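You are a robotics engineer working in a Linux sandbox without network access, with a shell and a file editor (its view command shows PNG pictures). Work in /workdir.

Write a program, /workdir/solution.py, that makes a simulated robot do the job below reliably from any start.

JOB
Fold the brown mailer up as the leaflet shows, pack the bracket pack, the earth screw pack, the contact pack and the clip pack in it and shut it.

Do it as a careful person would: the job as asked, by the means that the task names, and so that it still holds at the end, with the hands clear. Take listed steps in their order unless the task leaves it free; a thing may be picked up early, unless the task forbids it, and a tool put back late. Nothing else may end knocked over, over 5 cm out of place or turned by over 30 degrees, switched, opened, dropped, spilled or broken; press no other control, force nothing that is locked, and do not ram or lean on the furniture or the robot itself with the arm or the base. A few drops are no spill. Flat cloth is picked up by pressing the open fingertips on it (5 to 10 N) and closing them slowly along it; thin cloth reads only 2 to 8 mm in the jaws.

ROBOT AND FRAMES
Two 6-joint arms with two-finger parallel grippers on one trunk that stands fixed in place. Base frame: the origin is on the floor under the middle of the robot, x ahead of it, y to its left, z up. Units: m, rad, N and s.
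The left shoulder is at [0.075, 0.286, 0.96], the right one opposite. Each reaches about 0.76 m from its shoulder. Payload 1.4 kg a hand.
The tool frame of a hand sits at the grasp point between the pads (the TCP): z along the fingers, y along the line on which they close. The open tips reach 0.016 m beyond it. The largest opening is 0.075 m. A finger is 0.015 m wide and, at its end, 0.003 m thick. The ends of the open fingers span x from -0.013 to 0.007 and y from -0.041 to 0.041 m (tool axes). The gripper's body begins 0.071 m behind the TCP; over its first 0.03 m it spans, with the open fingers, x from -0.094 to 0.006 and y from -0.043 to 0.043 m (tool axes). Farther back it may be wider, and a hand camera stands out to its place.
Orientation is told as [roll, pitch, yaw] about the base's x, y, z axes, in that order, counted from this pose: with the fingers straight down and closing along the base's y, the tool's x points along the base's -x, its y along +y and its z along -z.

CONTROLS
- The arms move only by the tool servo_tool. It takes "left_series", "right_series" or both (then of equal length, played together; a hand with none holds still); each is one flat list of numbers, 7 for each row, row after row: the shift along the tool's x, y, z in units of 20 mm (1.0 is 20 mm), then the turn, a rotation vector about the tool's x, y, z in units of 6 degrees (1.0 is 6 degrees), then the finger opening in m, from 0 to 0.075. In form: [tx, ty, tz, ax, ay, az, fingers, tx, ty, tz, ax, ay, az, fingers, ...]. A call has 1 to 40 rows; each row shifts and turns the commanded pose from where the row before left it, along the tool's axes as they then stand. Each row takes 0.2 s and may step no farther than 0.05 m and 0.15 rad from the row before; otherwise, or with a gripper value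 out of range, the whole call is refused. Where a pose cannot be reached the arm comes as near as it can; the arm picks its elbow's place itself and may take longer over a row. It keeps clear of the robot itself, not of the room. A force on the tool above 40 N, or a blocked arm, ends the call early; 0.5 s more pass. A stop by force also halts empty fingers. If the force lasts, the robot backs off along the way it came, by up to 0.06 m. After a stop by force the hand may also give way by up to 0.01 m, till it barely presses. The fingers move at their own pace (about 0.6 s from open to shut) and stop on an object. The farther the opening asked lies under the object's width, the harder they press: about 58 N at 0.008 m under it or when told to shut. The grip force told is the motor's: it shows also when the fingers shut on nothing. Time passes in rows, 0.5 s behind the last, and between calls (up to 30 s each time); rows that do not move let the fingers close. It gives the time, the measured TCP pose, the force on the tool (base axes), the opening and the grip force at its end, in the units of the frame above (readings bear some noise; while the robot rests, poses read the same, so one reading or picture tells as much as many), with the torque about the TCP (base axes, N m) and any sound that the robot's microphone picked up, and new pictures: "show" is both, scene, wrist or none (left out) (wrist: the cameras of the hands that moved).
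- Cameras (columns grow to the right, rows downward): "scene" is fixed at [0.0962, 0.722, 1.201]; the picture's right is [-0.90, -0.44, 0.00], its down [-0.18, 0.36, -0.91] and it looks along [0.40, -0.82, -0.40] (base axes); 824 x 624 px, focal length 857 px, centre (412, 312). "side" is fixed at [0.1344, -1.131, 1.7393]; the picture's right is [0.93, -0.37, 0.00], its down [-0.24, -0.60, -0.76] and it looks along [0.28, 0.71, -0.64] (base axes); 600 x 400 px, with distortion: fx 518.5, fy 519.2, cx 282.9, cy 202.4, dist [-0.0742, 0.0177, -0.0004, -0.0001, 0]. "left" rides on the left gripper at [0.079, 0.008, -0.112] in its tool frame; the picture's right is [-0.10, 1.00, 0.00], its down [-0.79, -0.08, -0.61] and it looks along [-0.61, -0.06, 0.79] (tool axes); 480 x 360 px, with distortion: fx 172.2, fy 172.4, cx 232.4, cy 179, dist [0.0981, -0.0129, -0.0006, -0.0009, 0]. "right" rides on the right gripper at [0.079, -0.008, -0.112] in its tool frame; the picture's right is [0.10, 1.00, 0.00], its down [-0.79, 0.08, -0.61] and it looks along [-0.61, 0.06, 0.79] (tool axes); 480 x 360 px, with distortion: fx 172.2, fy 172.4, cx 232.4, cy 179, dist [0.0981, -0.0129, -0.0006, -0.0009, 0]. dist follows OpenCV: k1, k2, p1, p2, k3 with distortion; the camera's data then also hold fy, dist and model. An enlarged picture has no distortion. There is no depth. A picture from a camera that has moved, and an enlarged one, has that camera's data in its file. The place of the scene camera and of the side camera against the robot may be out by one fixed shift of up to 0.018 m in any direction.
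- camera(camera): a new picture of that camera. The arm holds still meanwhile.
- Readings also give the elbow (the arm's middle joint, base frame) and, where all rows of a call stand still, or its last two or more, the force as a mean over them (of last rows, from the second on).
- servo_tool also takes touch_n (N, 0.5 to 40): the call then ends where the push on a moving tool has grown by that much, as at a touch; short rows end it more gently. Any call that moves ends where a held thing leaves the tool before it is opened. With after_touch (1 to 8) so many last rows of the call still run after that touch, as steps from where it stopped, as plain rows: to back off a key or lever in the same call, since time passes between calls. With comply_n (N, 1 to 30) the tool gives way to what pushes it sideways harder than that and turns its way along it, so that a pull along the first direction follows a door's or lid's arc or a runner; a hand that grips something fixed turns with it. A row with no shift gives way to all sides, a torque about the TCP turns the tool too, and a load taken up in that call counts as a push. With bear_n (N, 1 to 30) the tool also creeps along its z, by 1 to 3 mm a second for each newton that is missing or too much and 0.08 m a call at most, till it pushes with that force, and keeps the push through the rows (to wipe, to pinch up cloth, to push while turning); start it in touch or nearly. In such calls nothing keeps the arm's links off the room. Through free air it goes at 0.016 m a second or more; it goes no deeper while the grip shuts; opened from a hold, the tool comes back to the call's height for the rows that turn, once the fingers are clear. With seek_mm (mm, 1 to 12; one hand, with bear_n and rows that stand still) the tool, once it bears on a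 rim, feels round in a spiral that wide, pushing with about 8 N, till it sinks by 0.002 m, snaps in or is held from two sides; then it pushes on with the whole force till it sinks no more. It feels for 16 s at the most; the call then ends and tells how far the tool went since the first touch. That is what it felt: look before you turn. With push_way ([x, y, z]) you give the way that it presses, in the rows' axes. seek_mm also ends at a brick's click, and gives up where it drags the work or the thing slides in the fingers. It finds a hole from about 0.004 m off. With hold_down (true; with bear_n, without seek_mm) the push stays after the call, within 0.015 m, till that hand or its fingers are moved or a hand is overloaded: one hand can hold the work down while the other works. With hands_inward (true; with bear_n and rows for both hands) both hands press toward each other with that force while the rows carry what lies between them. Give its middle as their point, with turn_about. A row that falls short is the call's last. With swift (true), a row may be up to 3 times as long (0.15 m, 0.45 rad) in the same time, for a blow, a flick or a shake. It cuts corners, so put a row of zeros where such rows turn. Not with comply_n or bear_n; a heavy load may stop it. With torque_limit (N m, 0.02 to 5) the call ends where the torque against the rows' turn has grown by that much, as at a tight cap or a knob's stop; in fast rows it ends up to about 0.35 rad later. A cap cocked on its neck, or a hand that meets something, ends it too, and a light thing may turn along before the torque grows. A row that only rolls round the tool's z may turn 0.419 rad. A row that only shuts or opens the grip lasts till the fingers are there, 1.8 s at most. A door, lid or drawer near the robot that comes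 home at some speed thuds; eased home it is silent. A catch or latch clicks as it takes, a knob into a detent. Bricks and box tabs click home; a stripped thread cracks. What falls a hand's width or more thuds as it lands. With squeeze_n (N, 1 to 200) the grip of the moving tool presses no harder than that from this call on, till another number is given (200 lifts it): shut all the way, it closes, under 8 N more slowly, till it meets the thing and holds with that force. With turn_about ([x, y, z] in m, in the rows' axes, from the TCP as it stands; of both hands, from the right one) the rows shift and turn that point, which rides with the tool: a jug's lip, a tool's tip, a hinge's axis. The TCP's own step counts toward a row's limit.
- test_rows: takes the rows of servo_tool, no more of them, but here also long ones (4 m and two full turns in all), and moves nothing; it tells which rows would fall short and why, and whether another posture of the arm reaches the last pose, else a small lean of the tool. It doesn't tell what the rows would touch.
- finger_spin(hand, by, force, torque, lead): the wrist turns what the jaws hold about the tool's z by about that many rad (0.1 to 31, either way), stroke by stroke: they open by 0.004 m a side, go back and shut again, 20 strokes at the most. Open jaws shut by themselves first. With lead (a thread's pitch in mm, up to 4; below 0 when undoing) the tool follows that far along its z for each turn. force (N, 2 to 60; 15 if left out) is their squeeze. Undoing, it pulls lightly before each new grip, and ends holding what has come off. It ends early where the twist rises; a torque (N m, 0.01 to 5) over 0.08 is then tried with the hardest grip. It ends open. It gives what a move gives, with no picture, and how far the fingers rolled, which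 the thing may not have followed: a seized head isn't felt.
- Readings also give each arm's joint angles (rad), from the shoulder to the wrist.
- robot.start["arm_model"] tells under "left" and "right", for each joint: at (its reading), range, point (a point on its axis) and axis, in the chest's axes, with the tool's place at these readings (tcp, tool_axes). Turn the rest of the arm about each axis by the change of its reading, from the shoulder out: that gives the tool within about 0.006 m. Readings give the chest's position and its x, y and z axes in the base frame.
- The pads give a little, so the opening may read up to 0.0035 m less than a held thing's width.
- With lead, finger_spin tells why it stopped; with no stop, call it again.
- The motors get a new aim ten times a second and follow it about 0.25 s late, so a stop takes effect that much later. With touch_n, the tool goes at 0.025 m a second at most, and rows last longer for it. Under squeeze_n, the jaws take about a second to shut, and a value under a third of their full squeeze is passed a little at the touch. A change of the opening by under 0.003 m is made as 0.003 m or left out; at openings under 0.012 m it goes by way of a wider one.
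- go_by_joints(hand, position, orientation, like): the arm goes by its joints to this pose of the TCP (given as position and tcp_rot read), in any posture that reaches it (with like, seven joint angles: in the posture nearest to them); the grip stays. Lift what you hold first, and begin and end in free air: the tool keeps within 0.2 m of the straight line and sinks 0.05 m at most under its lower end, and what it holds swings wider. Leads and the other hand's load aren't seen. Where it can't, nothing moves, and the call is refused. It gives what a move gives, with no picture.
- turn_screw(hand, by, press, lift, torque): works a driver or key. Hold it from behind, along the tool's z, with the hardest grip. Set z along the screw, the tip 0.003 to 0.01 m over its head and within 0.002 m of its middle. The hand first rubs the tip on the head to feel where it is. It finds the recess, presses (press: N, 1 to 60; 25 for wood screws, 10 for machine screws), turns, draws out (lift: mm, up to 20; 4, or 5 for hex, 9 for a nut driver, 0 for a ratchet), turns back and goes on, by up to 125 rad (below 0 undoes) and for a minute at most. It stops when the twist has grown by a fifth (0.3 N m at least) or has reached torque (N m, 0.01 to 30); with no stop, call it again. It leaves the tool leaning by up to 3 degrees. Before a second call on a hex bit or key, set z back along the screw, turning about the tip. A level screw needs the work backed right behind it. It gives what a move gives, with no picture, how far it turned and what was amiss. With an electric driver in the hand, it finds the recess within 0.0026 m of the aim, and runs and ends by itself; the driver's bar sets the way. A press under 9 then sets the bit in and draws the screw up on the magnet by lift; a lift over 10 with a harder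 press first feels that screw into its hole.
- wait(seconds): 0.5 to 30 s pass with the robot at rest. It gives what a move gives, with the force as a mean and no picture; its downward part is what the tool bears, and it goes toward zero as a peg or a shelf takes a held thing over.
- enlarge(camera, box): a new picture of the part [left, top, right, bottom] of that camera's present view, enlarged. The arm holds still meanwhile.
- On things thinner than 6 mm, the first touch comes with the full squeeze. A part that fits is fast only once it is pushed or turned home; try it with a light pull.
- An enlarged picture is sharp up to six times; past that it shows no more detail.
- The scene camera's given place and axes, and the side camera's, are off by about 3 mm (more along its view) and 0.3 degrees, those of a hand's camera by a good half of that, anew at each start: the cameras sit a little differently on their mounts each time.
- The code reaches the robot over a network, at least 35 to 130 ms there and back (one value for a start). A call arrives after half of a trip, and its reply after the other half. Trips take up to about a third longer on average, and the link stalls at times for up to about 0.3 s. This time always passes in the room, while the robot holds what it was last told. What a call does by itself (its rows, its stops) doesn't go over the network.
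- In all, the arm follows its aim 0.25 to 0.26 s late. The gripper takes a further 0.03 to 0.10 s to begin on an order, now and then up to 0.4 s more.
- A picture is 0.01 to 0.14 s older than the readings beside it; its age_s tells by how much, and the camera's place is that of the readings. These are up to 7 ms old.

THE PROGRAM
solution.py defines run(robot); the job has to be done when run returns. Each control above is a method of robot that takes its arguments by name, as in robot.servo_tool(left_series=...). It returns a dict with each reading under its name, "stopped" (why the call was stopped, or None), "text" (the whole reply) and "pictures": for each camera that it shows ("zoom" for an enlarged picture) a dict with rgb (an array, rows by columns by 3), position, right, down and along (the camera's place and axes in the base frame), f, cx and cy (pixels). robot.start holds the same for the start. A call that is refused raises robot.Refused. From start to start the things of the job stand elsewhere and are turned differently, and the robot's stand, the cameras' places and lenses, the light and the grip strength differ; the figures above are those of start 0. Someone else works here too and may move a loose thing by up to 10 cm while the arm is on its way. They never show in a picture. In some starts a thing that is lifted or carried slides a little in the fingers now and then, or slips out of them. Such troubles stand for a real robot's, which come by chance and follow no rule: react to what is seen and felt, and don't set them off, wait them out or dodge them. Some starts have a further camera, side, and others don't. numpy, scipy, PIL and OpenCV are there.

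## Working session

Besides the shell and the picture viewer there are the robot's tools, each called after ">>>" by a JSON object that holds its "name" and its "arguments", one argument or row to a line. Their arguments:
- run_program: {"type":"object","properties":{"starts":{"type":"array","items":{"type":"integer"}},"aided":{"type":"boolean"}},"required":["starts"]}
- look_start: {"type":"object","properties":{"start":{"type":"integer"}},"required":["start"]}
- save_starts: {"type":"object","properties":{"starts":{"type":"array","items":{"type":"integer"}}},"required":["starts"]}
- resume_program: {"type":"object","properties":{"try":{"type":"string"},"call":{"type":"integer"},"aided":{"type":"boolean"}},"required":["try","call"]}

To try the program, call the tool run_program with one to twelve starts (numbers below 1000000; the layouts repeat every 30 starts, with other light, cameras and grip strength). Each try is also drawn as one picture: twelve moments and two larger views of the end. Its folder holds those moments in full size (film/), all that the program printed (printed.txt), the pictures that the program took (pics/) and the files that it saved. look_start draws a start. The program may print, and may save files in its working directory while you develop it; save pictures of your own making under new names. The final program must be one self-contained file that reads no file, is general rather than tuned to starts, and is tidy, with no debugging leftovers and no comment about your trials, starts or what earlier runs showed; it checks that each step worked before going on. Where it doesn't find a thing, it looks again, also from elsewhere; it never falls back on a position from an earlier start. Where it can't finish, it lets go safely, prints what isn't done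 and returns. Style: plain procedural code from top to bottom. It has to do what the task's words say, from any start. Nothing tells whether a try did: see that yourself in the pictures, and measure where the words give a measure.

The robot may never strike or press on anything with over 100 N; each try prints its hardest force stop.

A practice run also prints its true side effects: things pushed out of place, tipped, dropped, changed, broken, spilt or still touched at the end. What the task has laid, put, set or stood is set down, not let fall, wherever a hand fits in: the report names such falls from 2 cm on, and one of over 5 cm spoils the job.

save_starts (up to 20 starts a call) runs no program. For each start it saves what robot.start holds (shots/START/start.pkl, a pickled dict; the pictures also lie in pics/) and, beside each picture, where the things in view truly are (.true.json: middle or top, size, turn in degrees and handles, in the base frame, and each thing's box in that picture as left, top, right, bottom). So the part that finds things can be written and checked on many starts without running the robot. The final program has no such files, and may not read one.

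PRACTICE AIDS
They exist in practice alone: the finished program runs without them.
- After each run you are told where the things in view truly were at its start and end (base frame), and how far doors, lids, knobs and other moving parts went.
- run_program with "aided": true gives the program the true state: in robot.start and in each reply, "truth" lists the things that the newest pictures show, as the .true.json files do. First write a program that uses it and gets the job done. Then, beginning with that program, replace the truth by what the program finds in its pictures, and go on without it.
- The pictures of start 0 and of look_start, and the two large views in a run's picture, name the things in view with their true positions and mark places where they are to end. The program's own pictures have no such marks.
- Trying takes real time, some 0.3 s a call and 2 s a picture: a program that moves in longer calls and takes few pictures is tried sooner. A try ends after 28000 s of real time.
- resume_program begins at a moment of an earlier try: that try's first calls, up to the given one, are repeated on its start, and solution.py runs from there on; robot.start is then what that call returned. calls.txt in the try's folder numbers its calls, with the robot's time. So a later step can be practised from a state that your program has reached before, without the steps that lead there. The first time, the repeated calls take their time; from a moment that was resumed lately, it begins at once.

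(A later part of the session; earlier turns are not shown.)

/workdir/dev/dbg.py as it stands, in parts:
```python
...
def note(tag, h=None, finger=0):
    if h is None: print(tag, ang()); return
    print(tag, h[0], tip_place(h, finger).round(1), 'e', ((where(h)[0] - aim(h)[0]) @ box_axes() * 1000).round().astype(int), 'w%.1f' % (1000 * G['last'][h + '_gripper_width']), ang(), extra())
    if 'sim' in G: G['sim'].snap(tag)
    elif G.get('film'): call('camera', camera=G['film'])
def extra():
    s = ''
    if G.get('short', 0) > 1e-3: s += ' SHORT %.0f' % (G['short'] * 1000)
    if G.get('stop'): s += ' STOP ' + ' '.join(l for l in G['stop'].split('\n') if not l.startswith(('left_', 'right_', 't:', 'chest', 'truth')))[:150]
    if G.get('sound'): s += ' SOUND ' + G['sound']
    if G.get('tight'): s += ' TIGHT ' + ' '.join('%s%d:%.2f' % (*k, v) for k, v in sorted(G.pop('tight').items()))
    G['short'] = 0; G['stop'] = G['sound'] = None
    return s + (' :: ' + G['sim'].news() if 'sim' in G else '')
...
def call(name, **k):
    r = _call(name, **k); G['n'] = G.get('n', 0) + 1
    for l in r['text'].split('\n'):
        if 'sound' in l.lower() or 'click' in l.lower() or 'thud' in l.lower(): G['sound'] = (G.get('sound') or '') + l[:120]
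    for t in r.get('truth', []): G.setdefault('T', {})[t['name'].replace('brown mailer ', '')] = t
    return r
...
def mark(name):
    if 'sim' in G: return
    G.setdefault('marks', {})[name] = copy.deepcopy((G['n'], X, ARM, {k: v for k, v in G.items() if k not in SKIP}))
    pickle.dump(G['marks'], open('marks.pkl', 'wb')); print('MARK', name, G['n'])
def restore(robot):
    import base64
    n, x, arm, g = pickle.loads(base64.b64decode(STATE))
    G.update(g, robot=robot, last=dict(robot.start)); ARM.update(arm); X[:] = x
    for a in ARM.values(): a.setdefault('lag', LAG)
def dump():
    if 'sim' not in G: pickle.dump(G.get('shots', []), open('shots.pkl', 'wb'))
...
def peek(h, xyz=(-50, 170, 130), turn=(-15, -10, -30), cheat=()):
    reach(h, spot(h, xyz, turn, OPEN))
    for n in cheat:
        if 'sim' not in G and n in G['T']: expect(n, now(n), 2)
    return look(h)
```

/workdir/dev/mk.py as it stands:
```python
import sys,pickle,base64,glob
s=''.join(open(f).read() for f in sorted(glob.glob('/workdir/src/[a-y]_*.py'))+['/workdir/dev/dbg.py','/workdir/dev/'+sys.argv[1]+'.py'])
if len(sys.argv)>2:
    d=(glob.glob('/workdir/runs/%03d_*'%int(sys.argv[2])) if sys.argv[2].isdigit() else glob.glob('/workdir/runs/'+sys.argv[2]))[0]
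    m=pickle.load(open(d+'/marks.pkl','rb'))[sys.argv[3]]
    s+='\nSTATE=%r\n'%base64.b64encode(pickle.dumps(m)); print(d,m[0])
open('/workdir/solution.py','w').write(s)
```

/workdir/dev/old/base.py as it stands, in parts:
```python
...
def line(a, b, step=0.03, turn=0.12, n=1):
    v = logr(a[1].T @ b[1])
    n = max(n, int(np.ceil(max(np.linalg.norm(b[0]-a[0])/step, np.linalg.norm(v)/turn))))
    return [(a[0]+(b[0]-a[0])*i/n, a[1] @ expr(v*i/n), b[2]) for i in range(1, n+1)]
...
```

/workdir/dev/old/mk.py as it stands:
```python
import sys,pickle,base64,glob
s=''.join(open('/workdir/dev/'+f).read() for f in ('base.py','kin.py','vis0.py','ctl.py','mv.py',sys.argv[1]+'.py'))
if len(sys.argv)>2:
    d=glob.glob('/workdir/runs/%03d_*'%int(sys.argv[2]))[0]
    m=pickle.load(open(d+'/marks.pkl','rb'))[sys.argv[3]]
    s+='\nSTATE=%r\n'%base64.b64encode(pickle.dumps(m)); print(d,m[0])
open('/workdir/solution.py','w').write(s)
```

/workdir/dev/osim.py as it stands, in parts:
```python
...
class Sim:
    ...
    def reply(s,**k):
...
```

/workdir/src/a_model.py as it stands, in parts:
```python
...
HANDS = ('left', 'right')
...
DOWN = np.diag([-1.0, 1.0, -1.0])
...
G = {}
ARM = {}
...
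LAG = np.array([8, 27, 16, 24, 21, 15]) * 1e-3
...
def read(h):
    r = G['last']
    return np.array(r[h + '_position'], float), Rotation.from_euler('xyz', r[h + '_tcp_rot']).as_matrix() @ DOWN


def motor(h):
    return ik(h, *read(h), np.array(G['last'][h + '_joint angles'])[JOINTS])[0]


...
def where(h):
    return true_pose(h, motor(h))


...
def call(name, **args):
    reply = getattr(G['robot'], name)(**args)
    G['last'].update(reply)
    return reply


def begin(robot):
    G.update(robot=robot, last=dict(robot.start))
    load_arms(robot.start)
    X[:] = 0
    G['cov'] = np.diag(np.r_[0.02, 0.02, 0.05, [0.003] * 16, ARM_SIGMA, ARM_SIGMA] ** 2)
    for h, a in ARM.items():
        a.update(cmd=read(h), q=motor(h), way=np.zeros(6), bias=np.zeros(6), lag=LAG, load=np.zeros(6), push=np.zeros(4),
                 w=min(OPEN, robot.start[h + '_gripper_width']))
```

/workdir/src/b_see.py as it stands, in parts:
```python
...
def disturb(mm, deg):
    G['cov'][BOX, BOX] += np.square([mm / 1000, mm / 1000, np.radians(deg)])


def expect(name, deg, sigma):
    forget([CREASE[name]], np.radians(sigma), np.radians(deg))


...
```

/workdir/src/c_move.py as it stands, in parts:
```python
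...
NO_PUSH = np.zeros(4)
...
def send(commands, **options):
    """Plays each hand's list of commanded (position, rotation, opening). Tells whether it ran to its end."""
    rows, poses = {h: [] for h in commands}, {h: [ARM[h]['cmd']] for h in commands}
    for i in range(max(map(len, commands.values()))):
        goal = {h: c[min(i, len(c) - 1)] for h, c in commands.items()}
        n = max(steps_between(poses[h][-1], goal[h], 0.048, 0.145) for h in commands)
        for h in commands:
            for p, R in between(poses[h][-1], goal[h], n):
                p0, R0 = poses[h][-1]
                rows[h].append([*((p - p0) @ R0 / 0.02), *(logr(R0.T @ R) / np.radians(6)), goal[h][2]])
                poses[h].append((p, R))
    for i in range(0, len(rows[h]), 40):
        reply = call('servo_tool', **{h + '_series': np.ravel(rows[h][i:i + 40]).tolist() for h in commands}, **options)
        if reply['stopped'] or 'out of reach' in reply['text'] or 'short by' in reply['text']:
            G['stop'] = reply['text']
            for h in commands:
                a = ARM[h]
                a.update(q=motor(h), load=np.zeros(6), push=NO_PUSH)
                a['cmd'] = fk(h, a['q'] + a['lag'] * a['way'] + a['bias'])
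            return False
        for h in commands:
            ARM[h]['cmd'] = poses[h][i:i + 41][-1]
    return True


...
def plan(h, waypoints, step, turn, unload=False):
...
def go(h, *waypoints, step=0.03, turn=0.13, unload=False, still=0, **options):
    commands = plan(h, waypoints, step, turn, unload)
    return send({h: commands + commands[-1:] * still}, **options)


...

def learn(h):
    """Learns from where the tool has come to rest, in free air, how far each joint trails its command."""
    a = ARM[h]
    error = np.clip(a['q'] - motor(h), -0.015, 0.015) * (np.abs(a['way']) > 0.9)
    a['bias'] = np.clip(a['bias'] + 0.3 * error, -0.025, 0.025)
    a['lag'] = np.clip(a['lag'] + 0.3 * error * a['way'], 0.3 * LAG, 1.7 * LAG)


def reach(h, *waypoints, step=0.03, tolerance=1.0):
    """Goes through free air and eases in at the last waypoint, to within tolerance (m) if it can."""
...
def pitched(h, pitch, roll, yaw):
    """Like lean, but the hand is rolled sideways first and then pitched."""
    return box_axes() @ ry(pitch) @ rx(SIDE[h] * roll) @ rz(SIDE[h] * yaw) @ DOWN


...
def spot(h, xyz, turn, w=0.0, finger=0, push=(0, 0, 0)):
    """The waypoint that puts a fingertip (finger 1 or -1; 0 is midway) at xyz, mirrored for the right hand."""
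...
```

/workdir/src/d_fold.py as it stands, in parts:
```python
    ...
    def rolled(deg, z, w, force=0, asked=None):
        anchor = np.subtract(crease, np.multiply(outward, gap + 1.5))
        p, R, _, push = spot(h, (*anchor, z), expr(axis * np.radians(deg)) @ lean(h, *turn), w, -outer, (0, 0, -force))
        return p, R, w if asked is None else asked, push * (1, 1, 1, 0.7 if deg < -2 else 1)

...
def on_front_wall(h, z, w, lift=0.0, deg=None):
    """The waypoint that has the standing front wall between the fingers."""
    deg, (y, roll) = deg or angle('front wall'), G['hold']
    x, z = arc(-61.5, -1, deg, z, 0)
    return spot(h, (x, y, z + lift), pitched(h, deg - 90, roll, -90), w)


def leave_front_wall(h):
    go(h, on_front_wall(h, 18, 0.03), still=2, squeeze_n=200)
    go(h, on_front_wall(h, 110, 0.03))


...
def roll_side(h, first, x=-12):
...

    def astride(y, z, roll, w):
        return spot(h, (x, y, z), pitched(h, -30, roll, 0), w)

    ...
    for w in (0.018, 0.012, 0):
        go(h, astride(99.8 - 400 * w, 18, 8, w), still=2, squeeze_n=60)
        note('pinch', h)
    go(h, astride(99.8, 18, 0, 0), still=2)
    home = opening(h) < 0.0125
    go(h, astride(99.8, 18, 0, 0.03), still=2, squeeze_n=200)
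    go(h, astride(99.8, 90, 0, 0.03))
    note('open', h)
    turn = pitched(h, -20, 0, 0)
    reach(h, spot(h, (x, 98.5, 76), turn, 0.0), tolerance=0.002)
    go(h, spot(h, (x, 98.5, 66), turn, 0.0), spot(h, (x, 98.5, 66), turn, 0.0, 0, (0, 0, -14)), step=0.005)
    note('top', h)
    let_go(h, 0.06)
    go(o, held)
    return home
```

>>> {"name": "resume_program", "arguments": {
  "try": "039_start20",
  "call": 316,
  "aided": true
}}

```text
start 20: the program ran to its end; ended at 569 s after 16 calls; force stops 1, the hardest at 40 N; side effects: so box front is still touched; picture: runs/041_start20/film.png
truly, at the start (base frame, m): brown mailer middle [0.391, 0.021, 0.741], turned -93.0 degrees; bracket pack middle [0.426, 0.355, 0.752], turned -137.0 degrees; brown mailer inside top [0.395, 0.021, 0.743], turned -93.0 degrees; earth screw pack middle [0.582, 0.207, 0.749], turned -159.0 degrees; contact pack middle [0.422, -0.367, 0.75], turned -88.0 degrees; clip pack middle [0.504, -0.269, 0.749], turned 121.0 degrees; brown mailer left front ear middle [0.306, 0.153, 0.741], turned to -0.0 degrees (shut 90.0, open 0.0); brown mailer front wall middle [0.298, 0.026, 0.741], turned to 0.0 degrees (shut 90.0, open 0.0); brown mailer left outer wall middle [0.398, 0.156, 0.741], turned to 0.0 degrees (shut 90.0, open 0.0); brown mailer right front ear middle [0.293, -0.101, 0.741], turned to -0.0 degrees (shut 90.0, open 0.0); brown mailer left wall top middle [0.399, 0.191, 0.741], turned to 0.0 degrees (shut 90.0, open 0.0); brown mailer right outer wall middle [0.384, -0.113, 0.741], turned to 0.0 degrees (shut 90.0, open 0.0); brown mailer right wall top middle [0.383, -0.148, 0.741], turned to 0.0 degrees (shut 90.0, open 0.0); brown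 mailer left inner wall middle [0.401, 0.225, 0.741], turned to 0.0 degrees (shut 90.0, open 0.0); brown mailer right inner wall middle [0.381, -0.182, 0.741], turned to 0.0 degrees (shut 90.0, open 0.0); brown mailer left back ear middle [0.489, 0.144, 0.741], turned to 0.0 degrees (shut 90.0, open 0.0)
truly, at the end (base frame, m): brown mailer middle [0.408, -0.004, 0.743], turned -90.0 degrees; bracket pack middle [0.426, 0.355, 0.752], turned -137.0 degrees; brown mailer inside top [0.412, -0.004, 0.744], turned -90.0 degrees; earth screw pack middle [0.58, 0.215, 0.749], turned -172.0 degrees; contact pack middle [0.422, -0.367, 0.75], turned -88.0 degrees; clip pack middle [0.507, -0.272, 0.749], turned 115.0 degrees; brown mailer front wall middle [0.346, -0.003, 0.774], turned to 88.4 degrees (shut 90.0, open 0.0); brown mailer right inner wall middle [0.408, -0.1, 0.776], turned to 99.9 degrees (shut 90.0, open 0.0); brown mailer right outer wall middle [0.408, -0.107, 0.775], turned to 89.6 degrees (shut 90.0, open 0.0); brown mailer right wall top middle [0.408, -0.104, 0.807], turned to 79.3 degrees (shut 90.0, open 0.0); brown mailer back wall middle [0.471, -0.004, 0.774], turned to 88.4 degrees (shut 90.0, open 0.0); brown mailer left front ear middle [0.374, 0.099, 0.773], turned to 85.4 degrees (shut 90.0, open 0.0); brown mailer lid middle [0.467, -0.003, 0.865], turned to 6.7 degrees (shut 90.0, open 0.0); brown mailer right lid wing middle [0.465, -0.119, 0.867], turned to 1.3 degrees (shut 90.0, open 0.0); brown mailer left back ear middle [0.444, 0.101, 0.773], turned to 80.3 degrees (shut 90.0, open 0.0); brown mailer left inner wall middle [0.409, 0.2, 0.743], turned to 1.1 degrees (shut 90.0, open 0.0)
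truly, parts that move: brown mailer left front ear turns from 90 (shut) to 0 (open) degrees: -0 at the start, -0 to 85.4 on the way, 85.4 at the end; brown mailer front wall turns from 90 (shut) to 0 (open) degrees: 0 at the start, 0 to 88.4 on the way, 88.4 at the end; brown mailer left outer wall turns from 90 (shut) to 0 (open) degrees: 0 at the start, 0 to 0.5 on the way, 0.5 at the end; brown mailer right front ear turns from 90 (shut) to 0 (open) degrees: -0 at the start, -0 to -0 on the way, -0 at the end; brown mailer left wall top turns from 90 (shut) to 0 (open) degrees: 0 at the start, 0 to 1.1 on the way, 1.1 at the end; brown mailer right outer wall turns from 90 (shut) to 0 (open) degrees: 0 at the start, 0 to 89.6 on the way, 89.6 at the end; brown mailer right wall top turns from 90 (shut) to 0 (open) degrees: 0 at the start, 0 to 79.3 on the way, 79.3 at the end; brown mailer left inner wall turns from 90 (shut) to 0 (open) degrees: 0 at the start, 0 to 1.1 on the way, 1.1 at the end
before now [ 56.  69. -16.  78.  75.  59.]
before mean [ 51.  52. -37. 102.  96.  57.] half [11. 20. 22. 20. 26. 14.]
544.1 None
joints now [ -2.  27. -18.  82. -19.  20.]
joints mean [ 1. -6. -1. -1.  0. -1.] half [ 8. 25. 16. 23. 20. 10.]
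pressing [ 34.  12. -13.  -1.   6.  30.] [0.8, 0.6, 0.9]
stopped in row 8 (right hand): the force on the tool changed by as much as was asked; the commanded pose now lies on the row's line, as far along as the tool got [-0.1, 0.5, 0.5]
after other stop now [ 28.  -7. -24.  44.  28.  16.]
after other stop mean [37.  5. -8. -7.  8. 33.] half [ 9. 21. 16. 21. 19. 11.]
stopped in row 12 (left hand): the force on the tool changed by as much as was asked; the commanded pose now lies on the row's line, as far along as the tool got [-0.4, -0.2, 4.1]
after own stop, cmd=read now [ -5. -12. -12.  72.  19. -10.]
after own stop, cmd=read mean [ 3. -6. -5.  6. -1.  2.] half [11. 22. 17. 21. 22. 13.]
```

```bash
cd /workdir; python - <<'E'
s=open('src/c_move.py').read()
old=s[s.index("        if reply['stopped'] or 'out of reach'"):s.index("        for h in commands:\n            ARM[h]['cmd'] = poses")]
new='''        if reply['stopped'] or 'out of reach' in reply['text'] or 'short by' in reply['text']:
            G['stop'] = reply['text']
            for h in HANDS if reply['stopped'] else commands:
                ARM[h].update(cmd=read(h), sure=False)
            for h in commands:
                ARM[h].update(q=motor(h), way=np.zeros(6), load=np.zeros(6), push=NO_PUSH)
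            return False
'''
s=s.replace(old,new)
s=s.replace('''def learn(h):''','''def settle_command(h):
    """A stop resets the commanded pose; a move by the joints, in free air, makes it known again."""
    p, R = ARM[h]['cmd']
    try:
        call('go_by_joints', hand=h, position=p.tolist(), like=G['last'][h + '_joint angles'],
             orientation=Rotation.from_matrix(R @ DOWN).as_euler('xyz').tolist())
        ARM[h].update(sure=True, bias=np.zeros(6))
    except G['robot'].Refused:
        pass


def learn(h):''')
s=s.replace('''    a = ARM[h]
    commands = plan(h, waypoints, step, 0.13)
''','''    a = ARM[h]
    if not a['sure'] and go(h, waypoints[0], step=step):
        settle_command(h)
    commands = plan(h, waypoints, step, 0.13)
''')
s=s.replace("a['bias'] = np.clip(a['bias'] + 0.3 * error, -0.025, 0.025)","a['bias'] = np.clip(a['bias'] + 0.3 * error, -0.015, 0.015)")
open('src/c_move.py','w').write(s)
s=open('src/a_model.py').read()
s=s.replace("a.update(cmd=read(h), q=motor(h),","a.update(cmd=read(h), sure=False, q=motor(h),")
open('src/a_model.py','w').write(s)
s=open('dev/dbg.py').read()
s=s.replace("a.setdefault('lag', LAG)","a.setdefault('lag', LAG); a.setdefault('sure', False)")
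s+='''_settle = settle_command
def settle_command(h):
    if 'sim' in G: ARM[h]['sure'] = True; return
    p = where(h)[0]; _settle(h); print(' resync', h[0], ARM[h]['sure'], ((where(h)[0] - p) * 1000).round())
'''
open('dev/dbg.py','w').write(s)
s=open('src/d_fold.py').read()
old=s[s.index("    turn = pitched(h, -20, 0, 0)\n    reach(h, spot(h, (x, 98.5, 76)"):s.index("    go(o, held)\n    return home")]
s=s.replace(old,'')
open('src/d_fold.py','w').write(s)
E
cat > dev/e25.py <<'E'
def latched(h):
    for n,a in (('outer wall',90),('wall top',80),('inner wall',100),('front ear',90),('back ear',90)): expect(h+' '+n,a,1)
    expect('back wall',89,2); expect('front wall',88,2); disturb(3,1.5)
def run(robot):
    restore(robot); G['min']=1.5
    o,h='right','left'
    ARM[h]['lag']=LAG; ARM[o]['sure']=True
    peek(h); mark('held')
    print(roll_side(h,False)); latched(h); peek(h)
    leave_front_wall(o); disturb(2,1); peek(o); peek(h); note('left')
    mark('sides'); dump()
E
cd dev; python mk.py e25 39 held
```

```text
/workdir/runs/039_start20 316
```

>>> {"name": "resume_program", "arguments": {
  "try": "039_start20",
  "call": 316,
  "aided": true
}}

```text
start 20: the program ran to its end; ended at 587 s after 37 calls; force stops 0; side effects: none; picture: runs/042_start20/film.png
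truly, at the start (base frame, m): brown mailer middle [0.391, 0.021, 0.741], turned -93.0 degrees; bracket pack middle [0.426, 0.355, 0.752], turned -137.0 degrees; brown mailer inside top [0.395, 0.021, 0.743], turned -93.0 degrees; earth screw pack middle [0.582, 0.207, 0.749], turned -159.0 degrees; contact pack middle [0.422, -0.367, 0.75], turned -88.0 degrees; clip pack middle [0.504, -0.269, 0.749], turned 121.0 degrees; brown mailer left front ear middle [0.306, 0.153, 0.741], turned to -0.0 degrees (shut 90.0, open 0.0); brown mailer front wall middle [0.298, 0.026, 0.741], turned to 0.0 degrees (shut 90.0, open 0.0); brown mailer left outer wall middle [0.398, 0.156, 0.741], turned to 0.0 degrees (shut 90.0, open 0.0); brown mailer right front ear middle [0.293, -0.101, 0.741], turned to -0.0 degrees (shut 90.0, open 0.0); brown mailer left wall top middle [0.399, 0.191, 0.741], turned to 0.0 degrees (shut 90.0, open 0.0); brown mailer right outer wall middle [0.384, -0.113, 0.741], turned to 0.0 degrees (shut 90.0, open 0.0); brown mailer right wall top middle [0.383, -0.148, 0.741], turned to 0.0 degrees (shut 90.0, open 0.0); brown mailer left inner wall middle [0.401, 0.225, 0.741], turned to 0.0 degrees (shut 90.0, open 0.0); brown mailer right inner wall middle [0.381, -0.182, 0.741], turned to 0.0 degrees (shut 90.0, open 0.0); brown mailer left back ear middle [0.489, 0.144, 0.741], turned to 0.0 degrees (shut 90.0, open 0.0)
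truly, at the end (base frame, m): brown mailer middle [0.405, -0.004, 0.741], turned -91.0 degrees; bracket pack middle [0.426, 0.355, 0.752], turned -137.0 degrees; brown mailer inside top [0.409, -0.005, 0.743], turned -91.0 degrees; earth screw pack middle [0.58, 0.215, 0.749], turned -172.0 degrees; contact pack middle [0.422, -0.367, 0.75], turned -88.0 degrees; clip pack middle [0.507, -0.272, 0.749], turned 115.0 degrees; brown mailer left wall top middle [0.408, 0.137, 0.794], turned to 53.1 degrees (shut 90.0, open 0.0); brown mailer right wall top middle [0.404, -0.105, 0.805], turned to 79.3 degrees (shut 90.0, open 0.0); brown mailer left inner wall middle [0.408, 0.106, 0.804], turned to 63.4 degrees (shut 90.0, open 0.0); brown mailer right lid wing middle [0.461, -0.121, 0.865], turned to 1.3 degrees (shut 90.0, open 0.0); brown mailer left lid wing middle [0.466, 0.11, 0.865], turned to 0.6 degrees (shut 90.0, open 0.0); brown mailer left front ear middle [0.372, 0.098, 0.773], turned to 85.6 degrees (shut 90.0, open 0.0); brown mailer right outer wall middle [0.404, -0.108, 0.773], turned to 89.6 degrees (shut 90.0, open 0.0); brown mailer right inner wall middle [0.404, -0.101, 0.775], turned to 99.9 degrees (shut 90.0, open 0.0); brown mailer left outer wall middle [0.408, 0.119, 0.766], turned to 51.3 degrees (shut 90.0, open 0.0); brown mailer left back ear middle [0.443, 0.097, 0.773], turned to 85.4 degrees (shut 90.0, open 0.0)
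truly, parts that move: brown mailer left front ear turns from 90 (shut) to 0 (open) degrees: -0 at the start, -0 to 93 on the way, 85.6 at the end; brown mailer front wall turns from 90 (shut) to 0 (open) degrees: 0 at the start, 0 to 88.7 on the way, 88.2 at the end; brown mailer left outer wall turns from 90 (shut) to 0 (open) degrees: 0 at the start, 0 to 90.5 on the way, 51.3 at the end; brown mailer right front ear turns from 90 (shut) to 0 (open) degrees: -0 at the start, -0 to -0 on the way, -0 at the end; brown mailer left wall top turns from 90 (shut) to 0 (open) degrees: 0 at the start, 0 to 98.3 on the way, 53.1 at the end; brown mailer right outer wall turns from 90 (shut) to 0 (open) degrees: 0 at the start, 0 to 89.6 on the way, 89.6 at the end; brown mailer right wall top turns from 90 (shut) to 0 (open) degrees: 0 at the start, 0 to 79.3 on the way, 79.3 at the end; brown mailer left inner wall turns from 90 (shut) to 0 (open) degrees: 0 at the start, 0 to 114 on the way, 63.4 at the end
=79 | 407 3 1 a0 t1 
64 l [-12.5 152.8  94.8] e [ 0  1 -1] w8.1 fwa=89 lbea=86 lfea=87 liwa=7 lowa=60 lwto=8 riwa=100 rowa=90 rwto=79 | 407 2 1 a0 t1 
88 l [-14.7 110.8 103.3] e [-3  0  0] w56.0 fwa=89 lbea=89 lfea=89 liwa=5 lowa=84 lwto=6 riwa=100 rowa=90 rwto=79 | 408 0 3 a0 t2 
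124 l [-11.7  89.9  96.1] e [ 0  3 -1] w52.9 fwa=88 lbea=90 lfea=90 liwa=12 lowa=90 lwto=17 riwa=100 rowa=90 rwto=79 | 408 -1 1 a0 t1 
160 l [-14.1  66.4  84. ] e [-2 -2  1] w55.9 fwa=87 lbea=90 lfea=90 liwa=12 lowa=90 lwto=59 riwa=100 rowa=90 rwto=79 | 408 -2 1 a-1 t0 
180 l [-15.9  58.2  67.5] e [-3 -4 -3] w56.0 fwa=87 lbea=90 lfea=90 liwa=11 lowa=90 lwto=85 riwa=100 rowa=90 rwto=79 | 408 -2 1 a-1 t0 
215 l [-18.2  62.8  43.1] e [-6  1 -3] w53.0 fwa=87 lbea=90 lfea=89 liwa=32 lowa=89 lwto=98 riwa=100 rowa=90 rwto=79 | 408 -2 1 a-1 t0 
237 l [-17.   72.3  29.1] e [-5  2 -4] w43.6 fwa=87 lbea=90 lfea=89 liwa=54 lowa=89 lwto=98 riwa=100 rowa=90 rwto=79 | 408 -2 1 a-1 t0 
248 l [-15.7  79.3  24.4] e [-4  3 -2] w35.4 fwa=87 lbea=90 lfea=90 liwa=63 lowa=89 lwto=98 riwa=100 rowa=90 rwto=79 | 408 -2 1 a-1 t0 
pinch l [-13.3  96.   20.4] e [0 0 0] w17.5 fwa=87 lbea=90 lfea=90 liwa=108 lowa=90 lwto=70 riwa=100 rowa=90 rwto=79 | 408 -6 1 a-1 t0  STOP left joints allow a turn about the tool's z of: [0.175, -1.396] stops so far: 2, the hardest at 49 N stopped in row 3 (left hand): the held thing left
pinch l [-14.   97.3  19.8] e [-1  2 -1] w13.3 fwa=87 lbea=90 lfea=90 liwa=111 lowa=90 lwto=69 riwa=100 rowa=90 rwto=79 | 408 -6 1 a0 t0 
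pinch l [-11.2  91.5  21.7] e [ 1 -7  3] w9.4 fwa=87 lbea=90 lfea=90 liwa=112 lowa=90 lwto=68 riwa=100 rowa=90 rwto=79 | 411 -9 2 a-1 t1 
open l [-11.   95.1  89.8] e [ 1 -4 -2] w30.4 fwa=87 lbea=85 lfea=86 liwa=63 lowa=52 lwto=53 riwa=100 rowa=90 rwto=79 | 409 -6 3 a-1 t1 
True
 resync l True [-5. -0.  1.]
 look#1 l True 0.55 moved [ 0.8 -8.8  0.3] fwa=88/88 bwa=89/88 li=8/? lfea=90/86 lbea=90/? lowa=90/51 lwto=80/53 liwa=100/63 rfea=90/? rbea=90/? rowa=90/90 rwto=85/79 riwa=95/100
 resync r True [-1.  0. -0.]
 look#2 r True 0.71 moved [0.8 9.9 0.7] fwa=86/? bwa=87/? li=7/? lfea=90/86 lbea=90/85 lowa=90/51 lwto=80/53 liwa=100/63 rfea=90/? rbea=90/? rowa=90/90 rwto=85/79 riwa=95/100
 look#3 l True 0.60 moved [ 0.2  2.5 -1.1] fwa=86/? bwa=88/? li=8/? lfea=90/86 lbea=90/85 lowa=90/51 lwto=80/53 liwa=100/63 rfea=90/? rbea=90/? rowa=90/90 rwto=85/79 riwa=95/100
left lbea=85 lfea=86 liwa=63 lowa=51 lwto=53 riwa=100 rowa=90 rwto=79 | 405 -4 0 a-1 t0
MARK sides 353
```

```bash
cd /workdir; cat runs/042*/printed.txt | cut -c1-230
```

```text
 resync l True [-17.  -8.  -5.]
 look#0 l True 0.83 moved [-0.6 -2.3  0.5] fwa=88/88 bwa=87/88 li=8/7 lfea=85/85 lbea=81/80 rfea=90/? rbea=90/? rowa=90/90 rwto=85/79 riwa=95/100
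MARK held 320
tilt r [-68.4  59.3  30.5] e [-6 -8 -4] w2.3 bwa=88 fwa=89 lfea=85 riwa=100 rowa=90 rwto=79 | 401 -15 20 a-1 t10 
under l [-17.9 208.8  16. ] e [-6  0 -4] w0.0 bwa=88 fwa=89 lbea=80 lfea=85 riwa=100 rowa=90 rwto=79 | 403 -9 24 a-1 t11 
level l [-12.  204.3  43.6] e [ 0  0 -2] w0.0 bwa=88 fwa=89 lbea=80 lfea=85 liwa=8 lowa=24 lwto=9 riwa=100 rowa=90 rwto=79 | 407 3 1 a0 t1 
64 l [-12.5 152.8  94.8] e [ 0  1 -1] w8.1 fwa=89 lbea=86 lfea=87 liwa=7 lowa=60 lwto=8 riwa=100 rowa=90 rwto=79 | 407 2 1 a0 t1 
88 l [-14.7 110.8 103.3] e [-3  0  0] w56.0 fwa=89 lbea=89 lfea=89 liwa=5 lowa=84 lwto=6 riwa=100 rowa=90 rwto=79 | 408 0 3 a0 t2 
124 l [-11.7  89.9  96.1] e [ 0  3 -1] w52.9 fwa=88 lbea=90 lfea=90 liwa=12 lowa=90 lwto=17 riwa=100 rowa=90 rwto=79 | 408 -1 1 a0 t1 
160 l [-14.1  66.4  84. ] e [-2 -2  1] w55.9 fwa=87 lbea=90 lfea=90 liwa=12 lowa=90 lwto=59 riwa=100 rowa=90 rwto=79 | 408 -2 1 a-1 t0 
180 l [-15.9  58.2  67.5] e [-3 -4 -3] w56.0 fwa=87 lbea=90 lfea=90 liwa=11 lowa=90 lwto=85 riwa=100 rowa=90 rwto=79 | 408 -2 1 a-1 t0 
215 l [-18.2  62.8  43.1] e [-6  1 -3] w53.0 fwa=87 lbea=90 lfea=89 liwa=32 lowa=89 lwto=98 riwa=100 rowa=90 rwto=79 | 408 -2 1 a-1 t0 
237 l [-17.   72.3  29.1] e [-5  2 -4] w43.6 fwa=87 lbea=90 lfea=89 liwa=54 lowa=89 lwto=98 riwa=100 rowa=90 rwto=79 | 408 -2 1 a-1 t0 
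248 l [-15.7  79.3  24.4] e [-4  3 -2] w35.4 fwa=87 lbea=90 lfea=90 liwa=63 lowa=89 lwto=98 riwa=100 rowa=90 rwto=79 | 408 -2 1 a-1 t0 
pinch l [-13.3  96.   20.4] e [0 0 0] w17.5 fwa=87 lbea=90 lfea=90 liwa=108 lowa=90 lwto=70 riwa=100 rowa=90 rwto=79 | 408 -6 1 a-1 t0  STOP left joints allow a turn about the tool's z of: [0.175, -1.396] stops so far: 2, the hard
pinch l [-14.   97.3  19.8] e [-1  2 -1] w13.3 fwa=87 lbea=90 lfea=90 liwa=111 lowa=90 lwto=69 riwa=100 rowa=90 rwto=79 | 408 -6 1 a0 t0 
pinch l [-11.2  91.5  21.7] e [ 1 -7  3] w9.4 fwa=87 lbea=90 lfea=90 liwa=112 lowa=90 lwto=68 riwa=100 rowa=90 rwto=79 | 411 -9 2 a-1 t1 
open l [-11.   95.1  89.8] e [ 1 -4 -2] w30.4 fwa=87 lbea=85 lfea=86 liwa=63 lowa=52 lwto=53 riwa=100 rowa=90 rwto=79 | 409 -6 3 a-1 t1 
True
 resync l True [-5. -0.  1.]
 look#1 l True 0.55 moved [ 0.8 -8.8  0.3] fwa=88/88 bwa=89/88 li=8/? lfea=90/86 lbea=90/? lowa=90/51 lwto=80/53 liwa=100/63 rfea=90/? rbea=90/? rowa=90/90 rwto=85/79 riwa=95/100
 resync r True [-1.  0. -0.]
 look#2 r True 0.71 moved [0.8 9.9 0.7] fwa=86/? bwa=87/? li=7/? lfea=90/86 lbea=90/85 lowa=90/51 lwto=80/53 liwa=100/63 rfea=90/? rbea=90/? rowa=90/90 rwto=85/79 riwa=95/100
 look#3 l True 0.60 moved [ 0.2  2.5 -1.1] fwa=86/? bwa=88/? li=8/? lfea=90/86 lbea=90/85 lowa=90/51 lwto=80/53 liwa=100/63 rfea=90/? rbea=90/? rowa=90/90 rwto=85/79 riwa=95/100
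left lbea=85 lfea=86 liwa=63 lowa=51 lwto=53 riwa=100 rowa=90 rwto=79 | 405 -4 0 a-1 t0
MARK sides 353
```

```bash
cd /workdir; cat runs/038*/printed.txt | cut -c1-330; cat dev/e24.py; grep -n "24[08]\|pinch\|open\|237" runs/037*/printed.txt | cut -c1-200
```

```text
tilt l [-56.5  53.7  48.2] e [ 6  4 -2] w2.3 fwa=73 lbea=80 lfea=86 lowa=3 rbea=83 rfea=80 | 425 -2 27 a-7 t11 
under r [-16.2 212.   16.6] e [-4 -3 -3] w0.0 fwa=74 lbea=80 lfea=86 lowa=4 rbea=83 rfea=80 | 421 1 26 a-7 t11 
level r [-15.5 203.7  44. ] e [-4  0 -1] w0.0 fwa=84 lbea=80 lfea=86 rbea=83 rfea=80 riwa=7 rowa=24 rwto=8 | 412 -3 1 a-7 t0 
64 r [-13.9 150.8  95.8] e [-2  1  0] w8.1 fwa=84 lbea=80 lfea=86 rbea=85 rfea=84 riwa=7 rowa=60 rwto=8 | 412 -3 1 a-7 t0 
88 r [-14.1 110.1 104.7] e [-2  1  1] w56.3 fwa=88 lbea=80 lfea=86 rbea=88 rfea=89 riwa=6 rowa=83 rwto=7 | 412 -3 1 a-7 t0 
124 r [-13.8  88.5  97.2] e [-2 -2  0] w53.3 fwa=88 lbea=80 lfea=86 rbea=90 rfea=90 riwa=12 rowa=90 rwto=17 | 412 -3 0 a-7 t0 
160 r [-14.4  65.7  85.6] e [-2  2  2] w56.3 fwa=88 lbea=80 lfea=86 rbea=90 rfea=90 riwa=12 rowa=90 rwto=56 | 412 -2 0 a-6 t0 
180 r [-16.   59.   68.5] e [-4  3 -2] w56.6 fwa=88 lbea=80 lfea=86 rbea=90 rfea=90 riwa=12 rlwi=2 rowa=90 rwto=84 | 412 -2 0 a-6 t0 
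215 r [-14.4  62.5  44.1] e [-3  0 -3] w51.9 fwa=88 lbea=80 lfea=86 rbea=90 rfea=90 riwa=33 rowa=89 rwto=98 | 413 -2 0 a-6 t0 
237 r [-13.8  72.5  31.2] e [-1 -3 -2] w43.7 fwa=88 lbea=80 lfea=86 rbea=90 rfea=90 riwa=55 rowa=89 rwto=98 | 413 -2 1 a-6 t0 
248 r [-12.5  78.2  26.1] e [ 0 -1 -1] w34.1 fwa=88 lbea=80 lfea=86 rbea=90 rfea=90 riwa=63 rowa=89 rwto=98 | 413 -2 1 a-6 t0 
MARK rolled 282
low [-10.2  88.5  17.9] w27.7 F [-2.7, -2.8, 2.8] outer wall 89.1 wall top 97.2 inner wall 64.1 
rolled [-11.4  89.5  19. ] w25.7 F [-4.0, -7.2, 2.0] outer wall 90.4 wall top 86.2 inner wall 77.4 
pinch [-13.1  95.5  20.1] w18.1 F [0.5, 0.2, 0.6] outer wall 89.6 wall top 79.5 inner wall 99.7  STOP right joints allow a turn about the tool's z of: [1.222, -0.175] stops so far: 2, the hardest at 49 N stopped in row 3 (right hand): the held thing le
pinch [-12.6  96.8  20.3] w12.7 F [-2.5, -1.0, 2.6] outer wall 90.4 wall top 80.6 inner wall 99.8  SOUND heard: click, click
pinch [-11.2  92.9  22.2] w9.0 F [3.1, 1.8, 0.1] outer wall 90.4 wall top 79.7 inner wall 100.7 
straight [-11.8  97.1  18.8] w8.7 F [4.5, 6.6, -3.4] outer wall 89.7 wall top 78.5 inner wall 101.8 
down [-12.4  97.7  18.7] w8.7 F [-0.9, 4.9, 17.0] outer wall 89.7 wall top 78.5 inner wall 101.8 
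light 20 [-12.6  97.7  18.5] w9.0 F [-2.5, 2.3, 18.7] outer wall 89.7 wall top 78.6 inner wall 101.7 
light 10 [-12.4  97.6  17.9] w9.4 F [-1.3, 1.3, 15.7] outer wall 89.7 wall top 78.6 inner wall 101.7 
light 6 [-12.7  97.8  11.4] w9.7 F [0.9, 1.7, 10.2] outer wall 89.7 wall top 78.8 inner wall 101.5 
open [-14.5  96.9   8.9] w12.7 F [0.5, 2.5, 2.7] outer wall 89.6 wall top 79.0 inner wall 100.2 
open [-14.2  99.3   8.8] w19.8 F [0.1, -0.6, 3.1] outer wall 89.6 wall top 79.0 inner wall 100.2 
open [-14.5 106.7   9.1] w39.8 F [0.6, -0.2, 4.8] outer wall 89.6 wall top 79.0 inner wall 100.2 
end [-14.5 106.7   9.1] w39.8 F [1.4, 1.2, 4.8] outer wall 89.6 wall top 79.0 inner wall 100.2 
MARK side_right 296
def st(tag,h='right'):
    print(tag, tip_place(h).round(1), 'w%.1f'%(1000*G['last'][h+'_gripper_width']), 'F',G['last'][h+'_contact_force'], *['%s %.1f'%(n,now(h+' '+n)) for n in ('outer wall','wall top','inner wall')], extra())
def run(robot):
    restore(robot); G['min']=1.5; G['early']=1
    h,o='right','left'
    roll_side(h,True); mark('rolled'); x=-12
    P=lambda y,z,roll,w,down=0: spot(h,(x,y,z),pitched(h,-30,roll,0),w,0,(0,0,-down))
    go(h,P(93,14,0,.028),step=.006); st('low')
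    go(h,P(95,16,8,.024),step=.006); st('rolled')
    for w in (.018,.012,0):
        go(h,P(99.8-w*400,18,8,w),still=2,squeeze_n=60); st('pinch')
    go(h,P(99.8,18,0,0),still=2); st('straight')
    go(h,P(99.8,16,0,0,10),still=2); st('down')
    for n in (20,10,6):
        go(h,P(99.8,14,0,0,12),still=4,squeeze_n=n); st('light %d'%n)
    for w in (.013,.02,.04):
        go(h,P(99.8,14,0,w,3),still=2,squeeze_n=60); st('open')
    call('wait',seconds=2); st('end')
    mark('side_'+h); dump()
10:237 r [-14.9  73.3  28.6] e [-3 -3 -4] w42.3 fwa=88 lbea=80 lfea=86 rbea=90 rfea=90 riwa=58 rowa=90 rwto=99 | 413 -2 1 a-6 t0 
13:open r [-13.3  94.2  22.4] e [-1  5  0] w39.9 fwa=88 lbea=80 lfea=86 rbea=89 rfea=90 riwa=66 rowa=89 rwto=94 | 413 -2 1 a-6 t0 
```

```bash
cd /workdir; python - <<'E'
s=open('src/d_fold.py').read()
old=s[s.index("\n    def astride(y, z, roll, w):"):]
new='''

def latch_side(h, x=-12):
    """Pinches the rolled wall upright and strokes it down until its two tabs click into the base."""
    def astride(y, z, roll, w, down=0):
        return spot(h, (x, y, z), pitched(h, -30, roll, 0), w, 0, (0, 0, -down))

    G['clicks'] = 0
    go(h, astride(93, 16, 0, 0.028), astride(95, 22, 5, 0.024), step=0.006)
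    for _ in range(3):
        go(h, astride(96, 24, 5, 0.018), squeeze_n=60)
        go(h, astride(99.8, 24, 0, 0), still=3)
        note('pinch', h)
        go(h, astride(99.8, 24, 0, 0), still=3, squeeze_n=7)
        go(h, astride(99.8, 20, 0, 0, 8), astride(99.8, 15, 0, 0, 12), step=0.002)
        note('stroke', h)
        go(h, astride(99.8, 14, 0, 0.013, 4), astride(99.8, 11, 0, 0.013, 2), step=0.002, squeeze_n=60)
        note('ease', h)
        if G['clicks'] >= 2:
            break
        go(h, astride(96, 14, 0, 0.02))
    go(h, astride(99.8, 18, 0, 0.03), still=2, squeeze_n=200)
    go(h, astride(99.8, 90, 0, 0.03))
    note('open', h)
    return G['clicks'] >= 2
'''
s=s.replace(old,new)
open('src/d_fold.py','w').write(s)
s=open('src/a_model.py').read()
s=s.replace("    G['last'].update(reply)\n","    G['last'].update(reply)\n    G['clicks'] = G.get('clicks', 0) + sum(line.count('click') for line in reply['text'].splitlines() if 'heard' in line)\n")
open('src/a_model.py','w').write(s)
s=open('dev/dbg.py').read()
s=s.replace("""if not l.startswith(('left_', 'right_', 't:', 'chest', 'truth')))[:150]""","""if not l.startswith(('left', 'right', 't:', 'chest', 'truth', 'stops so')))[:130]""")
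open('dev/dbg.py','w').write(s)
E
cat > dev/e25.py <<'E'
def latched(h):
    for n,a in (('outer wall',90),('wall top',80),('inner wall',100),('front ear',90),('back ear',90)): expect(h+' '+n,a,1)
    expect('back wall',89,2); expect('front wall',88,2); disturb(3,1.5)
def run(robot):
    restore(robot); G['min']=1.5
    o,h='right','left'
    roll_side(h,False); mark('rolled'); print(latch_side(h)); go(o,on_front_wall(o,18,0)); latched(h); peek(h)
    leave_front_wall(o); disturb(2,1); peek(o); peek(h); note('left')
    mark('sides'); dump()
E
cd dev; python mk.py e25 42 held
```

```text
/workdir/runs/042_start20 320
```

>>> {"name": "resume_program", "arguments": {
  "try": "042_start20",
  "call": 320,
  "aided": true
}}

```text
start 20: the program ran to its end; ended at 588 s after 34 calls; force stops 0; side effects: none; picture: runs/043_start20/film.png
truly, at the start (base frame, m): brown mailer middle [0.391, 0.021, 0.741], turned -93.0 degrees; bracket pack middle [0.426, 0.355, 0.752], turned -137.0 degrees; brown mailer inside top [0.395, 0.021, 0.743], turned -93.0 degrees; earth screw pack middle [0.582, 0.207, 0.749], turned -159.0 degrees; contact pack middle [0.422, -0.367, 0.75], turned -88.0 degrees; clip pack middle [0.504, -0.269, 0.749], turned 121.0 degrees; brown mailer left front ear middle [0.306, 0.153, 0.741], turned to -0.0 degrees (shut 90.0, open 0.0); brown mailer front wall middle [0.298, 0.026, 0.741], turned to 0.0 degrees (shut 90.0, open 0.0); brown mailer left outer wall middle [0.398, 0.156, 0.741], turned to 0.0 degrees (shut 90.0, open 0.0); brown mailer right front ear middle [0.293, -0.101, 0.741], turned to -0.0 degrees (shut 90.0, open 0.0); brown mailer left wall top middle [0.399, 0.191, 0.741], turned to 0.0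 degrees (shut 90.0, open 0.0); brown mailer right outer wall middle [0.384, -0.113, 0.741], turned to 0.0 degrees (shut 90.0, open 0.0); brown mailer right wall top middle [0.383, -0.148, 0.741], turned to 0.0 degrees (shut 90.0, open 0.0); brown mailer left inner wall middle [0.401, 0.225, 0.741], turned to 0.0 degrees (shut 90.0, open 0.0); brown mailer right inner wall middle [0.381, -0.182, 0.741], turned to 0.0 degrees (shut 90.0, open 0.0); brown mailer left back ear middle [0.489, 0.144, 0.741], turned to 0.0 degrees (shut 90.0, open 0.0)
truly, at the end (base frame, m): brown mailer middle [0.404, -0.001, 0.741], turned -91.0 degrees; bracket pack middle [0.426, 0.355, 0.752], turned -137.0 degrees; brown mailer inside top [0.408, -0.001, 0.743], turned -91.0 degrees; earth screw pack middle [0.58, 0.215, 0.749], turned -172.0 degrees; contact pack middle [0.422, -0.367, 0.75], turned -88.0 degrees; clip pack middle [0.507, -0.272, 0.749], turned 115.0 degrees; brown mailer left wall top middle [0.406, 0.099, 0.805], turned to 80.4 degrees (shut 90.0, open 0.0); brown mailer right wall top middle [0.403, -0.101, 0.805], turned to 79.3 degrees (shut 90.0, open 0.0); brown mailer left lid wing middle [0.462, 0.114, 0.865], turned to 0.8 degrees (shut 90.0, open 0.0); brown mailer right lid wing middle [0.459, -0.117, 0.865], turned to 1.3 degrees (shut 90.0, open 0.0); brown mailer left front ear middle [0.371, 0.1, 0.772], turned to 89.5 degrees (shut 90.0, open 0.0); brown mailer left outer wall middle [0.406, 0.103, 0.773], turned to 89.6 degrees (shut 90.0, open 0.0); brown mailer right outer wall middle [0.403, -0.104, 0.773], turned to 89.6 degrees (shut 90.0, open 0.0); brown mailer left inner wall middle [0.406, 0.096, 0.775], turned to 98.9 degrees (shut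 90.0, open 0.0); brown mailer right inner wall middle [0.403, -0.097, 0.775], turned to 99.9 degrees (shut 90.0, open 0.0); brown mailer left back ear middle [0.44, 0.099, 0.772], turned to 89.5 degrees (shut 90.0, open 0.0)
truly, parts that move: brown mailer left front ear turns from 90 (shut) to 0 (open) degrees: -0 at the start, -0 to 90 on the way, 89.5 at the end; brown mailer front wall turns from 90 (shut) to 0 (open) degrees: 0 at the start, 0 to 88.8 on the way, 88.8 at the end; brown mailer left outer wall turns from 90 (shut) to 0 (open) degrees: 0 at the start, 0 to 90.4 on the way, 89.6 at the end; brown mailer right front ear turns from 90 (shut) to 0 (open) degrees: -0 at the start, -0 to -0 on the way, -0 at the end; brown mailer left wall top turns from 90 (shut) to 0 (open) degrees: 0 at the start, 0 to 98.7 on the way, 80.4 at the end; brown mailer right outer wall turns from 90 (shut) to 0 (open) degrees: 0 at the start, 0 to 89.6 on the way, 89.6 at the end; brown mailer right wall top turns from 90 (shut) to 0 (open) degrees: 0 at the start, 0 to 79.3 on the way, 79.3 at the end; brown mailer left inner wall turns from 90 (shut) to 0 (open) degrees: 0 at the start, 0 to 114.7 on the way, 98.9 at the end
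9 | 407 3 1 a0 t1 
64 l [-12.9 152.2  94.5] e [-1  0 -1] w7.9 fwa=89 lbea=86 lfea=87 liwa=7 lowa=61 lwto=8 riwa=100 rowa=90 rwto=79 | 407 3 1 a0 t1 
88 l [-16.1 110.7 103. ] e [-4  0 -1] w56.0 fwa=89 lbea=89 lfea=89 liwa=5 lowa=84 lwto=6 riwa=100 rowa=90 rwto=79 | 407 0 3 a0 t2 
124 l [-11.1  88.9  96.9] e [1 2 0] w52.9 fwa=88 lbea=90 lfea=90 liwa=12 lowa=90 lwto=20 riwa=100 rowa=90 rwto=79 | 407 0 1 a0 t1 
160 l [-12.4  66.8  84.1] e [ 0 -1  1] w55.9 fwa=87 lbea=90 lfea=90 liwa=12 lowa=90 lwto=58 riwa=100 rowa=90 rwto=79 | 407 -1 1 a-1 t0 
180 l [-16.1  58.1  68.2] e [-3 -4 -2] w56.0 fwa=87 lbea=90 lfea=90 liwa=11 lowa=90 lwto=84 riwa=100 rowa=90 rwto=79 | 407 -2 1 a-1 t0 
215 l [-17.6  61.6  43.8] e [-5 -1 -3] w53.0 fwa=87 lbea=90 lfea=90 liwa=30 lowa=90 lwto=99 riwa=100 rowa=90 rwto=79 | 407 -2 1 a-1 t0 
237 l [-17.   71.5  30.1] e [-5  2 -3] w43.6 fwa=87 lbea=90 lfea=90 liwa=52 lowa=90 lwto=98 riwa=100 rowa=90 rwto=79 | 407 -2 1 a-1 t0 
248 l [-15.8  78.6  25. ] e [-4  2 -2] w35.4 fwa=87 lbea=90 lfea=90 liwa=62 lowa=89 lwto=98 riwa=100 rowa=90 rwto=79 | 407 -2 1 a-1 t0 
MARK rolled 333
pinch l [-13.5  98.1  21.9] e [ 0 -1 -3] w8.3 fwa=88 lbea=90 lfea=90 liwa=115 lowa=90 lwto=65 riwa=100 rowa=90 rwto=79 | 407 -3 3 a-1 t2  STOP stopped in row 1 (left hand): the held thing left the tool; the commanded pose is now the measured one
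stroke l [-18.7  98.4   7.7] e [-6 -1 -9] w9.6 bwa=88 fwa=87 lbea=90 lfea=90 liwa=100 lowa=90 lwto=80 riwa=100 rowa=90 rwto=79 | 406 -3 1 a-1 t0  SOUND heard: click, click
ease l [-17.   98.9   8.3] e [-5 -1 -4] w12.6 bwa=89 fwa=87 lbea=90 lfea=90 liwa=99 lowa=90 lwto=80 riwa=100 rowa=90 rwto=79 | 405 -3 1 a0 t0 
open l [-7.3 99.5 92.1] e [5 0 0] w29.6 fwa=88 lbea=90 lfea=90 liwa=99 lowa=90 lwto=80 riwa=100 rowa=90 rwto=79 | 405 -3 2 a-1 t2 
True
 resync l True [-5.  0. -0.]
 look#0 l True 0.78 moved [ 2.9 -0.8  0.2] fwa=88/89 bwa=88/89 li=8/? lfea=90/90 lbea=90/? lowa=91/90 lwto=80/80 liwa=100/99 rfea=90/? rbea=90/? rowa=90/90 rwto=85/79 riwa=95/100
 resync r True [-0. -0.  0.]
 look#1 r True 0.82 moved [ 2.1 -1.1 -0. ] fwa=88/? bwa=88/? li=8/? lfea=90/90 lbea=90/90 lowa=90/90 lwto=80/80 liwa=100/99 rfea=90/? rbea=90/? rowa=91/90 rwto=85/79 riwa=95/100
 look#2 l True 0.82 moved [-0.5  0.8 -0.4] fwa=88/? bwa=88/? li=8/? lfea=90/90 lbea=90/90 lowa=90/90 lwto=80/80 liwa=100/99 rfea=90/? rbea=90/? rowa=91/90 rwto=85/79 riwa=95/100
left lbea=90 lfea=90 liwa=99 lowa=90 lwto=80 riwa=100 rowa=90 rwto=79 | 404 -1 0 a-1 t0
MARK sides 354
```

```bash
cd /workdir
ls runs/043_start20/film runs/043_start20/pics; ls /workdir /tmp/*.png
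```

```text
runs/043_start20/film:
00_539s.png
01_539s.png
02_539s.png
03_569s.png
04_569s.png
05_569s.png
06_569s.png
07_569s.png
08_569s.png
09_588s.png
10_588s.png
11_588s.png

runs/043_start20/pics:
380_left.json
380_left.png
407_left.json
407_left.png
413_right.json
413_right.png
415_left.json
415_left.png
/tmp/l.png
/tmp/m0.png
/tmp/m1.png
/tmp/m2.png
/tmp/m_left.png
/tmp/m_right.png
/tmp/r.png

/workdir:
dev
pics
runs
shots
solution.py
src
start0
```

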